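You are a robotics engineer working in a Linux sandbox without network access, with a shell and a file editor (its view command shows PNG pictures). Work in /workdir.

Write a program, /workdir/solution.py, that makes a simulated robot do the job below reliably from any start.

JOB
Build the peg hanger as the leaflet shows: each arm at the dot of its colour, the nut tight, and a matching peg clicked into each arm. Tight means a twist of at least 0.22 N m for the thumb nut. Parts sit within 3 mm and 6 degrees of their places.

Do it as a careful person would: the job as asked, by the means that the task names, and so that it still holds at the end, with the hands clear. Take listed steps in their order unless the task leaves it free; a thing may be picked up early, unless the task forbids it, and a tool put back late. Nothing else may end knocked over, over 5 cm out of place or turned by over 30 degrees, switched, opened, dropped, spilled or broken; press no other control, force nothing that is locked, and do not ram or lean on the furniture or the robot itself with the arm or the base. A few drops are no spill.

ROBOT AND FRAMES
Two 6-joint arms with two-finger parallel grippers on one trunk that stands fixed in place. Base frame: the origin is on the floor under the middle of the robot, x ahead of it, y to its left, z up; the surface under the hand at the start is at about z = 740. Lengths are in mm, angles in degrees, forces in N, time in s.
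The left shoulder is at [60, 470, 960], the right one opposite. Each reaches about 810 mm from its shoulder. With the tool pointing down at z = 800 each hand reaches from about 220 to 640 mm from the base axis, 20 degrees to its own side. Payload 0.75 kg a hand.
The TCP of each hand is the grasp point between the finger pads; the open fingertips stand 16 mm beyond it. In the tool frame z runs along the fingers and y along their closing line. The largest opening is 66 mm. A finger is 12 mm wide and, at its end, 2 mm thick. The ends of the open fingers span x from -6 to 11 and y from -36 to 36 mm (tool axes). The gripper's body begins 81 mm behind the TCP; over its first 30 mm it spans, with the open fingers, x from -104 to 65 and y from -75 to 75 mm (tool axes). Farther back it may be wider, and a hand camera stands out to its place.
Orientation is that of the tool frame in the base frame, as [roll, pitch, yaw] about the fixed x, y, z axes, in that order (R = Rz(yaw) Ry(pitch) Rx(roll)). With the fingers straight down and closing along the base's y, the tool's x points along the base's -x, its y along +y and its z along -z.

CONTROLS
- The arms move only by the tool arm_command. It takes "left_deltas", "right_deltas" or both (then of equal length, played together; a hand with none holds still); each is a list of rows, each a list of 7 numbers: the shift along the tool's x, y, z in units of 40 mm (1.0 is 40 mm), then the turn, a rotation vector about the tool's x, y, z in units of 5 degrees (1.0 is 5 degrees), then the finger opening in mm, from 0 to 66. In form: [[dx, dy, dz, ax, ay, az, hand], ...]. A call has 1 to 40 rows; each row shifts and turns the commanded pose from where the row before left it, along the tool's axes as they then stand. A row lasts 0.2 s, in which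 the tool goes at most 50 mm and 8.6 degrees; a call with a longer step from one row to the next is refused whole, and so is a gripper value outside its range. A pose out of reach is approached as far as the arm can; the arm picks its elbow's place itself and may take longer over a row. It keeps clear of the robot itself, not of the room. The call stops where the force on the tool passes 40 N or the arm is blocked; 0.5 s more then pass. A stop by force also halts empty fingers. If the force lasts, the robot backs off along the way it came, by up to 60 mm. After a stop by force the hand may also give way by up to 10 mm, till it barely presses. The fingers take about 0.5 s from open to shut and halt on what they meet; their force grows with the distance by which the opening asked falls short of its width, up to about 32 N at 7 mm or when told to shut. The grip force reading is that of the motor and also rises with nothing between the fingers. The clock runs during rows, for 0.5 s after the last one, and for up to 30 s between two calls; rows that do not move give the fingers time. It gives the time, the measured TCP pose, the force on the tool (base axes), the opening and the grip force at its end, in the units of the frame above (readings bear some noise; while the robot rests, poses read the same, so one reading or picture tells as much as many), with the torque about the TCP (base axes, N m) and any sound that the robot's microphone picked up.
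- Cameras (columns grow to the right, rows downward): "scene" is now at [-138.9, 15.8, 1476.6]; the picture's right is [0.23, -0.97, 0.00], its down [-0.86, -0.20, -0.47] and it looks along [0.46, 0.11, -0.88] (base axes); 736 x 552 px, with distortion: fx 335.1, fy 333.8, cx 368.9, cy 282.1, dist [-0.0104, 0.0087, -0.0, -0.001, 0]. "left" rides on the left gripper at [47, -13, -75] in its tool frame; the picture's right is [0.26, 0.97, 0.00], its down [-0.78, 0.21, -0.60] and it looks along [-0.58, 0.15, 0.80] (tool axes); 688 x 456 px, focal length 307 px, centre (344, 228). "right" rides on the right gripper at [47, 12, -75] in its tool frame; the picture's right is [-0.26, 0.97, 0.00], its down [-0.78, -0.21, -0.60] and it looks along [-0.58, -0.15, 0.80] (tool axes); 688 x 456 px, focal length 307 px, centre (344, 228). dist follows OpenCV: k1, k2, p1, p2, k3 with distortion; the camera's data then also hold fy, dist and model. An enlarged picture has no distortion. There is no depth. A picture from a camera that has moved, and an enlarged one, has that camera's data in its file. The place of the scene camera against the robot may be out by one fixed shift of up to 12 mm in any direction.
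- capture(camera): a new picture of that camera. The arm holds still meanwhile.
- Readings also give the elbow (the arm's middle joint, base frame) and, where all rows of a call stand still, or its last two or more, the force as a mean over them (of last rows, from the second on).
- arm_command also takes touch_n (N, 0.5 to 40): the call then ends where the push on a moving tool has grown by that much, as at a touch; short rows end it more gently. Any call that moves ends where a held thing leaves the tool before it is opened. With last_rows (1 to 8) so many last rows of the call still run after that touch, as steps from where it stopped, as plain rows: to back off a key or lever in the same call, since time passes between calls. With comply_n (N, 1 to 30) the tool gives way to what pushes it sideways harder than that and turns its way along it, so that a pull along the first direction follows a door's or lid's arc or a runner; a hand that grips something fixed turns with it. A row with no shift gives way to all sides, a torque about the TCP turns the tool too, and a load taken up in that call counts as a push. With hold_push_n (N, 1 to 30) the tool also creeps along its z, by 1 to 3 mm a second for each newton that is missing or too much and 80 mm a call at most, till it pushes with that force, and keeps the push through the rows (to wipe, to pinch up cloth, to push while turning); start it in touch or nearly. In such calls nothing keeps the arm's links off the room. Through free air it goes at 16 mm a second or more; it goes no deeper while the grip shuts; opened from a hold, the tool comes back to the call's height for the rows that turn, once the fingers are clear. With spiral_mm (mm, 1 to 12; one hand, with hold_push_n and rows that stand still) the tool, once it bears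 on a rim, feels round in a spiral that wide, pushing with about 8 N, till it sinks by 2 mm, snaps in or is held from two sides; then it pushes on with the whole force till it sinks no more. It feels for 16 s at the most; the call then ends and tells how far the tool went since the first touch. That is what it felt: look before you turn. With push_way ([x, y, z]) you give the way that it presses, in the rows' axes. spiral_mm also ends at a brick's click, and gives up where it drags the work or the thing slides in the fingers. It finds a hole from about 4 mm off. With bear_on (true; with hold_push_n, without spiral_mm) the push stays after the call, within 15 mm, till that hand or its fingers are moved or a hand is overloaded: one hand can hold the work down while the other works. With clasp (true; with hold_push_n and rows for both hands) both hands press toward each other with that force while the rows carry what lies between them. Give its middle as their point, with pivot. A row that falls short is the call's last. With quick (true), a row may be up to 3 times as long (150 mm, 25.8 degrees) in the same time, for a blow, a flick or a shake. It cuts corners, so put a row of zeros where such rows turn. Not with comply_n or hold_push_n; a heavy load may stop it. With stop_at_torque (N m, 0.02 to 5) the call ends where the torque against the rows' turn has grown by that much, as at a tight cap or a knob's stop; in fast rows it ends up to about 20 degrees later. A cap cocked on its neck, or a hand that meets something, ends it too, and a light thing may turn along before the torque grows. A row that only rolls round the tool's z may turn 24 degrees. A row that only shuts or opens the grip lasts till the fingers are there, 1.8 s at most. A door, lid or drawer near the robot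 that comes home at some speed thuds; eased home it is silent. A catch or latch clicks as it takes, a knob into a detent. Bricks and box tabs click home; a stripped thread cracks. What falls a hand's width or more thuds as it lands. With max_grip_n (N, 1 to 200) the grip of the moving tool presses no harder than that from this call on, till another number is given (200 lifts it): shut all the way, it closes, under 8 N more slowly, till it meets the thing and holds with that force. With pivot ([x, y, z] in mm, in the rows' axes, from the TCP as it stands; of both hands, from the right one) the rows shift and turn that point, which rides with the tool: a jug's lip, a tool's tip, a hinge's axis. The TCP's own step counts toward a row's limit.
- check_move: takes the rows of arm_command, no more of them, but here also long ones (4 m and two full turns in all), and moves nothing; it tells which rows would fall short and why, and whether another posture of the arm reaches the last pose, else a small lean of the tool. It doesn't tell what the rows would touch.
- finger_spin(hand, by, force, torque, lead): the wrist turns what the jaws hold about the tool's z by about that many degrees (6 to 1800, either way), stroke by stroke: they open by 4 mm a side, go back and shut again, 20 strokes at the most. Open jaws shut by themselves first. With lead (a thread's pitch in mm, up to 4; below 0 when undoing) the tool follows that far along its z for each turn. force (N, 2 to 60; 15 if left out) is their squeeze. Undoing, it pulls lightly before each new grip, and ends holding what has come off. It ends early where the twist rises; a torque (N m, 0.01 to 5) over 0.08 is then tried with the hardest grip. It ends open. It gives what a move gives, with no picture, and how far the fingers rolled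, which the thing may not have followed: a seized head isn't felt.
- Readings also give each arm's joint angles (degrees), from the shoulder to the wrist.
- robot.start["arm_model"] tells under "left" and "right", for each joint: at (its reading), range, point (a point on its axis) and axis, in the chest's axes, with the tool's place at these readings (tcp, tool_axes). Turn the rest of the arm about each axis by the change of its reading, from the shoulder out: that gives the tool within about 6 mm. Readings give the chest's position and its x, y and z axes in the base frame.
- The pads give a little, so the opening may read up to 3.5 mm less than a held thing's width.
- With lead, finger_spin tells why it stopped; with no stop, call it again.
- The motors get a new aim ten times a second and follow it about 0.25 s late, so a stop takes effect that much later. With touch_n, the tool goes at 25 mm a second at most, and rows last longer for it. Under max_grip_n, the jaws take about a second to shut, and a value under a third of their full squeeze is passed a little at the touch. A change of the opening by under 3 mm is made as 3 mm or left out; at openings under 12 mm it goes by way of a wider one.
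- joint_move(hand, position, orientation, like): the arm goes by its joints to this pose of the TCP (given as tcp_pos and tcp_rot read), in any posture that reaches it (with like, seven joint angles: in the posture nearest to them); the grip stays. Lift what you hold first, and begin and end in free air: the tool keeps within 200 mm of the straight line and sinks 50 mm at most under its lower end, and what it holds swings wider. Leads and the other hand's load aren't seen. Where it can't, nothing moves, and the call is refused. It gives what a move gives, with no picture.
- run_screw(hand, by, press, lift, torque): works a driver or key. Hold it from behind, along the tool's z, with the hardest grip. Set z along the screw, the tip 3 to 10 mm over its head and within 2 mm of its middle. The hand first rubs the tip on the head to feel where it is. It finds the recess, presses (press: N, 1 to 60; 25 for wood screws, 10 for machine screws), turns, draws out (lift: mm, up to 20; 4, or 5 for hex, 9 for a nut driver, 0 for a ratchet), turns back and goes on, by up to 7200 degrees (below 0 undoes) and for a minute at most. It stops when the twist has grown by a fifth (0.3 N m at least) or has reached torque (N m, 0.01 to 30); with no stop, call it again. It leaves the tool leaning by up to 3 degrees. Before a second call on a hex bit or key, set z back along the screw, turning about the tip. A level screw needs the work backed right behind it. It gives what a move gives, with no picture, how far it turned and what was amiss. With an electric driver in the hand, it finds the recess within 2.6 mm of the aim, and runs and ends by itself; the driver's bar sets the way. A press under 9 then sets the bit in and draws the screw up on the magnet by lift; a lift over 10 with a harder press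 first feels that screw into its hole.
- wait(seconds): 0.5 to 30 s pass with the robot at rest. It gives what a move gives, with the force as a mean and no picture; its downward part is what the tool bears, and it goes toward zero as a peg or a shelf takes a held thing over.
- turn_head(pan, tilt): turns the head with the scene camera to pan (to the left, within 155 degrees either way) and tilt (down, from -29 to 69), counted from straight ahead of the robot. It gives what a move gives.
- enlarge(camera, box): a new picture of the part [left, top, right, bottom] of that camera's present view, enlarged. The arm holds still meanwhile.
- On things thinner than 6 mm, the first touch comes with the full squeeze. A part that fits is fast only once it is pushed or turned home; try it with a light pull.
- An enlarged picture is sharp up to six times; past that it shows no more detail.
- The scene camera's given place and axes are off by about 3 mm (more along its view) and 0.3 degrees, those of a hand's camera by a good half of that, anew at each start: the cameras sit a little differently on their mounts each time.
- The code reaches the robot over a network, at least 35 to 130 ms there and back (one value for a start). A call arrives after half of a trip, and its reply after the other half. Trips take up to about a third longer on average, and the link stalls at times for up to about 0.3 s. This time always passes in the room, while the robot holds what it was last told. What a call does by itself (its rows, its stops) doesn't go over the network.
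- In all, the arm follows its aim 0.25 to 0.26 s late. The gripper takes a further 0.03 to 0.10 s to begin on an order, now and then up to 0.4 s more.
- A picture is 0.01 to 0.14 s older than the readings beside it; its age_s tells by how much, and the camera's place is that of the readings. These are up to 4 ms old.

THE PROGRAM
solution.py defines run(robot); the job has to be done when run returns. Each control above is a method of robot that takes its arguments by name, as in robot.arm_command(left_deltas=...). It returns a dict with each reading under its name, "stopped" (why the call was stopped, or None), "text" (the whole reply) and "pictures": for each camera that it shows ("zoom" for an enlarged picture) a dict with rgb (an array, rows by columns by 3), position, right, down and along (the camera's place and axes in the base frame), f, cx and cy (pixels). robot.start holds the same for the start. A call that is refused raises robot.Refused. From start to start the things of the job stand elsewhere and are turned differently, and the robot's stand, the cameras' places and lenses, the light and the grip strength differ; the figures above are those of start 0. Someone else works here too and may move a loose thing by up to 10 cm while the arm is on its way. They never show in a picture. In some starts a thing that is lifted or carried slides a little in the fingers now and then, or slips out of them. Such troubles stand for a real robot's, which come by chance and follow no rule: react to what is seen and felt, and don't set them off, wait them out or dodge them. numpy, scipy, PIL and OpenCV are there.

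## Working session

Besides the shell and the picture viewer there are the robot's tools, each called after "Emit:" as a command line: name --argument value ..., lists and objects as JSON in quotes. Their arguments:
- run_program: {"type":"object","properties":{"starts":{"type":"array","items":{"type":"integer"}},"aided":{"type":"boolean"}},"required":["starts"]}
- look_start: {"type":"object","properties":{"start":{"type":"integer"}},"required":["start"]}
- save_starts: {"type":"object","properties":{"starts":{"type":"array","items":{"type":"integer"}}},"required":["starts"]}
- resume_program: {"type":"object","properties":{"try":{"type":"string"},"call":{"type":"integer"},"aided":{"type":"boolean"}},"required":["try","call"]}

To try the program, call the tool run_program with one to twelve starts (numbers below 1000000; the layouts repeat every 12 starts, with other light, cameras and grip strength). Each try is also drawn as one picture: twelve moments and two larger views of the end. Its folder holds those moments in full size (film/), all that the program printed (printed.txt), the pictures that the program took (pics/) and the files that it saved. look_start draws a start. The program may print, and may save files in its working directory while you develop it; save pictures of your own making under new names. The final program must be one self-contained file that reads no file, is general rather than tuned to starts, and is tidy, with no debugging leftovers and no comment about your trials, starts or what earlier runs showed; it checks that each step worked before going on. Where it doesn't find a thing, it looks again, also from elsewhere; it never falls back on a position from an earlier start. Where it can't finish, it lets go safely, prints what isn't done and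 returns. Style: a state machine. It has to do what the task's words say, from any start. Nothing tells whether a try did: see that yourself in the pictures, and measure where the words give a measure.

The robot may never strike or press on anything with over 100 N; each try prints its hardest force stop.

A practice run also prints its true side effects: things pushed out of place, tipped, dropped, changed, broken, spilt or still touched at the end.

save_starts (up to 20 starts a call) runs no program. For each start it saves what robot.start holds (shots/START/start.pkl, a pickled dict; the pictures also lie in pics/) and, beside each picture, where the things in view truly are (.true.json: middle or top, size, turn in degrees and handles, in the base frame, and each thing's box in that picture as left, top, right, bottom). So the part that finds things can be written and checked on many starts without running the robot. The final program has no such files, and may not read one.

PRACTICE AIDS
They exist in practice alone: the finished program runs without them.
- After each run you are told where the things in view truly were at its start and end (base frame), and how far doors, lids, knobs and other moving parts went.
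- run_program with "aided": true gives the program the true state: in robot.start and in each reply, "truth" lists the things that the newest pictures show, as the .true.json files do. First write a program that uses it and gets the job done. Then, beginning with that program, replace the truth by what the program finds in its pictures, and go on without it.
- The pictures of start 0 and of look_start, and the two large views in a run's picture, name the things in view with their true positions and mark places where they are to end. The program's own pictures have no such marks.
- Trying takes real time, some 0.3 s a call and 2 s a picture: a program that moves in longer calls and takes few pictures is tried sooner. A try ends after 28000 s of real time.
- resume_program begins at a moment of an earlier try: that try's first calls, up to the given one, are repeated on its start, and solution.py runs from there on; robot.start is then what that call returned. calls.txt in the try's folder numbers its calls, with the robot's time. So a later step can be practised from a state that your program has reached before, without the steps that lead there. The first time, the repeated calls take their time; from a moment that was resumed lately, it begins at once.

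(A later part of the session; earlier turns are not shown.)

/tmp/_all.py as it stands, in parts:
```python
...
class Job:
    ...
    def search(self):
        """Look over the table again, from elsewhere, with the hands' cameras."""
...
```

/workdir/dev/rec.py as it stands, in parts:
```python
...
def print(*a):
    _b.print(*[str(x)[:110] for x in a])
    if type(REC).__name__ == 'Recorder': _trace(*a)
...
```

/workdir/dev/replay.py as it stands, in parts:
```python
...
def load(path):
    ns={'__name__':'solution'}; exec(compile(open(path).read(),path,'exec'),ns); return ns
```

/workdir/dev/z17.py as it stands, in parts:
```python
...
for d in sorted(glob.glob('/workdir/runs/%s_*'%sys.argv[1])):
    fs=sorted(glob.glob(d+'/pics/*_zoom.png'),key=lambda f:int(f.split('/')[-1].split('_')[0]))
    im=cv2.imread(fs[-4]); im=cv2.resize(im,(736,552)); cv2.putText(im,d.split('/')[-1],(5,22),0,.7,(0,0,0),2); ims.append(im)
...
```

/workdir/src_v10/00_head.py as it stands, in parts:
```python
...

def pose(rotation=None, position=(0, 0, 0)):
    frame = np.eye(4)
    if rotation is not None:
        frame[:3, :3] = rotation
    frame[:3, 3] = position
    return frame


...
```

View /workdir/m1.png

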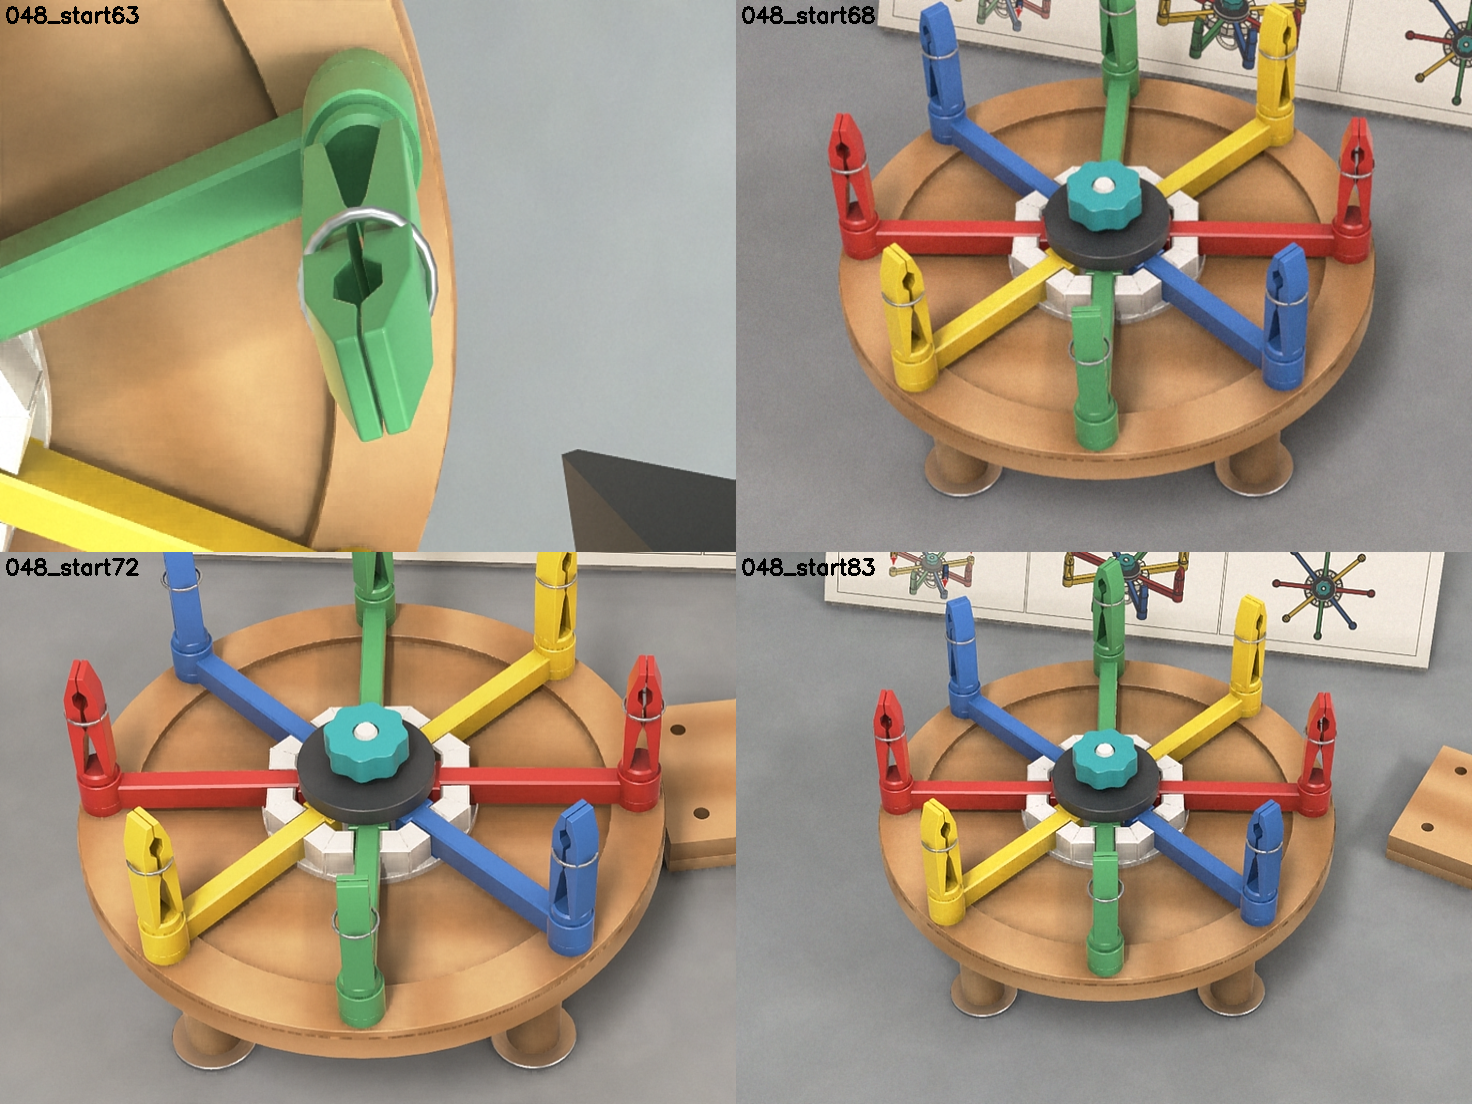

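View /workdir/m2.png

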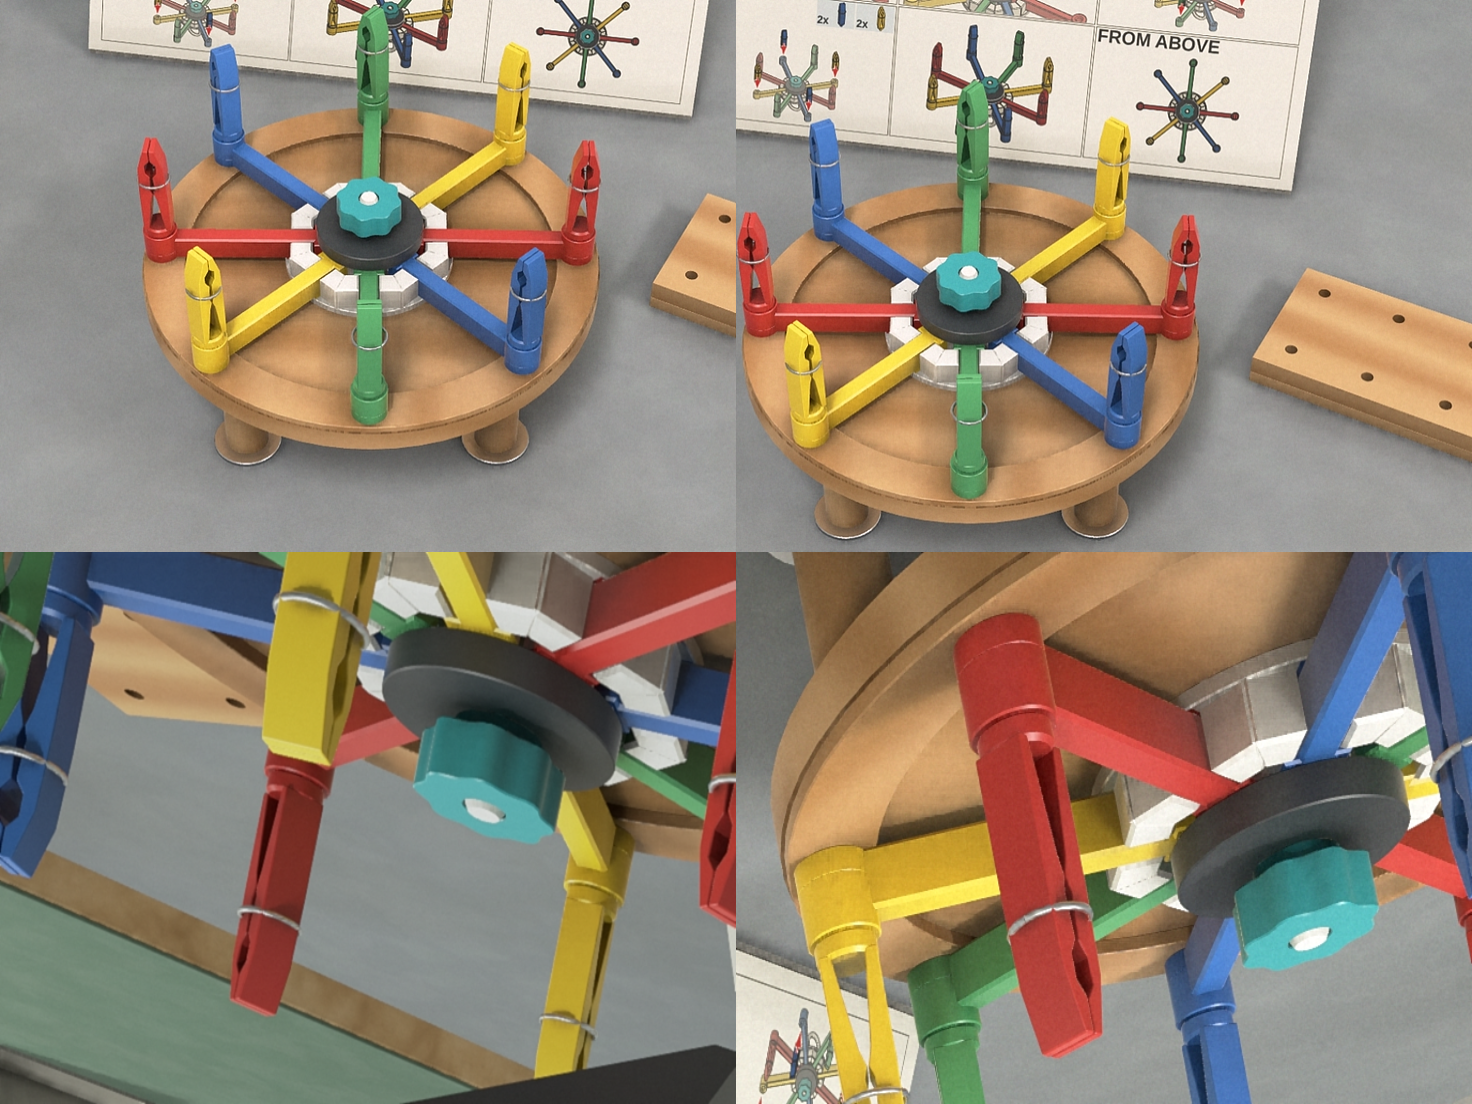

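```bash
cd /workdir && python3 - <<'EOF'
import glob,cv2,json,numpy as np
def pics(d): return sorted(glob.glob(d+'/pics/*_zoom.png'),key=lambda f:int(f.split('/')[-1].split('_')[0]))
def proj(f,p):
    j=json.load(open(f[:-4]+'.json')); v=np.array(p)-j['position']; z=v@j['along']
    return np.array([j['cx']+j['f']*(v@j['right'])/z, j['cy']+j['f']*(v@j['down'])/z]), j['f']/z, j
out=[]
def last(d,p,test,half):
    for f in pics(d)[::-1]:
        u,s,j=proj(f,p); im=cv2.imread(f)
        if test(j,s) and 30<u[0]<im.shape[1]-30 and 30<u[1]<im.shape[0]-30:
            k=250/(half*s); o=cv2.warpAffine(im,np.array([[k,0,250-k*u[0]],[0,k,250-k*u[1]]]),(500,500),flags=cv2.INTER_CUBIC)
            cv2.putText(o,d[-2:]+' '+f.split('/')[-1],(5,22),0,.7,(0,0,255),2); out.append(o); return
    out.append(np.zeros((500,500,3),np.uint8))
last('runs/048_start63',(520,-50,845),lambda j,s:j['position'][2]>1400 and s>1.6,150)
last('runs/048_start83',(454,1,840),lambda j,s:j['position'][2]<1400 and j['position'][1]>100,28)
last('runs/048_start83',(454,1,840),lambda j,s:j['position'][2]<1400 and j['position'][1]<-100,28)
cv2.imwrite('m1.png',np.hstack(out))
EOF
```

```text
(no output)
```

View /workdir/m1.png

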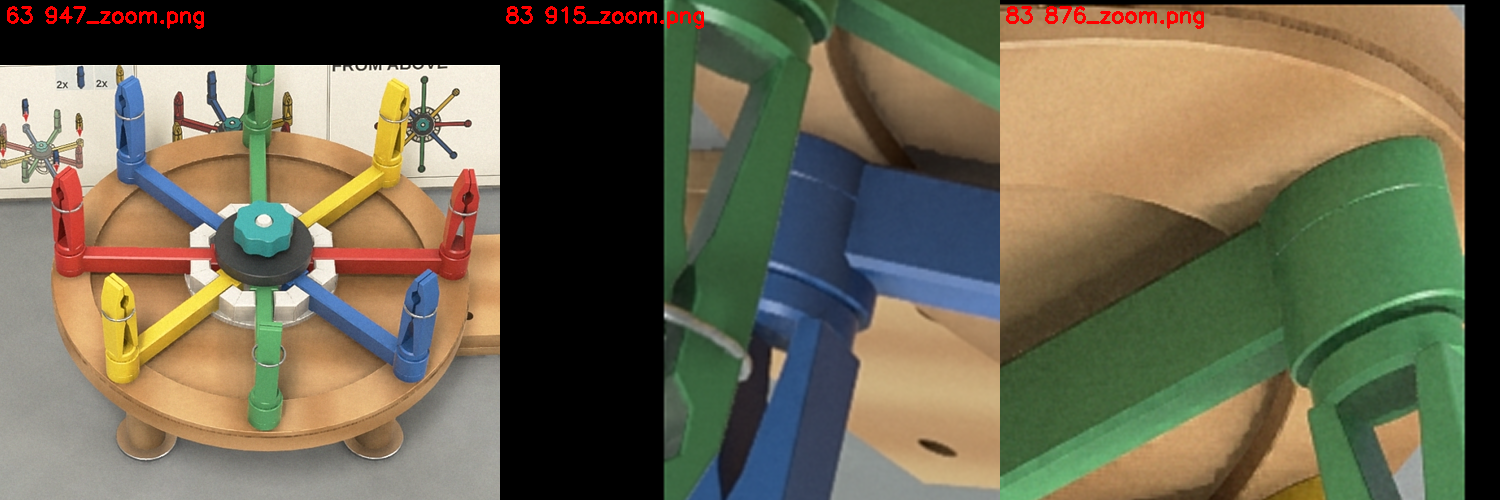

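```bash
cd /workdir && python3 - <<'EOF'
import glob,re,numpy as np
rows=[]
for f in sorted(glob.glob('runs/0*/trace.txt')):
    snap=False; pressed=False; last=None; before=None
    for l in open(f):
        if '== take' in l: snap=pressed=False; last=before=None
        if '   press' in l:
            m=re.search(r'press\s+(\d+)\S*\s+\[\s*(\S+)\s+(\S+)\s+(\S+)',l); pressed=True
            if 'snap' in l and not snap: snap=True; before=last
        m=re.search(r'inspected True \w+ peg gap\s+(\S+)',l)
        if m and pressed: rows.append((snap,float(m[1]),f.split('/')[1])); pressed=False
for s in (True,False):
    g=np.array([r[1] for r in rows if r[0]==s]); print('snap heard' if s else 'no snap heard',len(g),np.sort(g).round(1) if len(g)<45 else np.percentile(g,[0,5,50,95,99,100]).round(2))
print([r for r in rows if not r[0]][-14:])
EOF
```

```text
snap heard 113 [-0.57 -0.4  -0.12  0.36  0.51  0.94]
no snap heard 2 [0.2 2.1]
[(False, 0.22, '029_start0'), (False, 2.07, '030_start0')]
```

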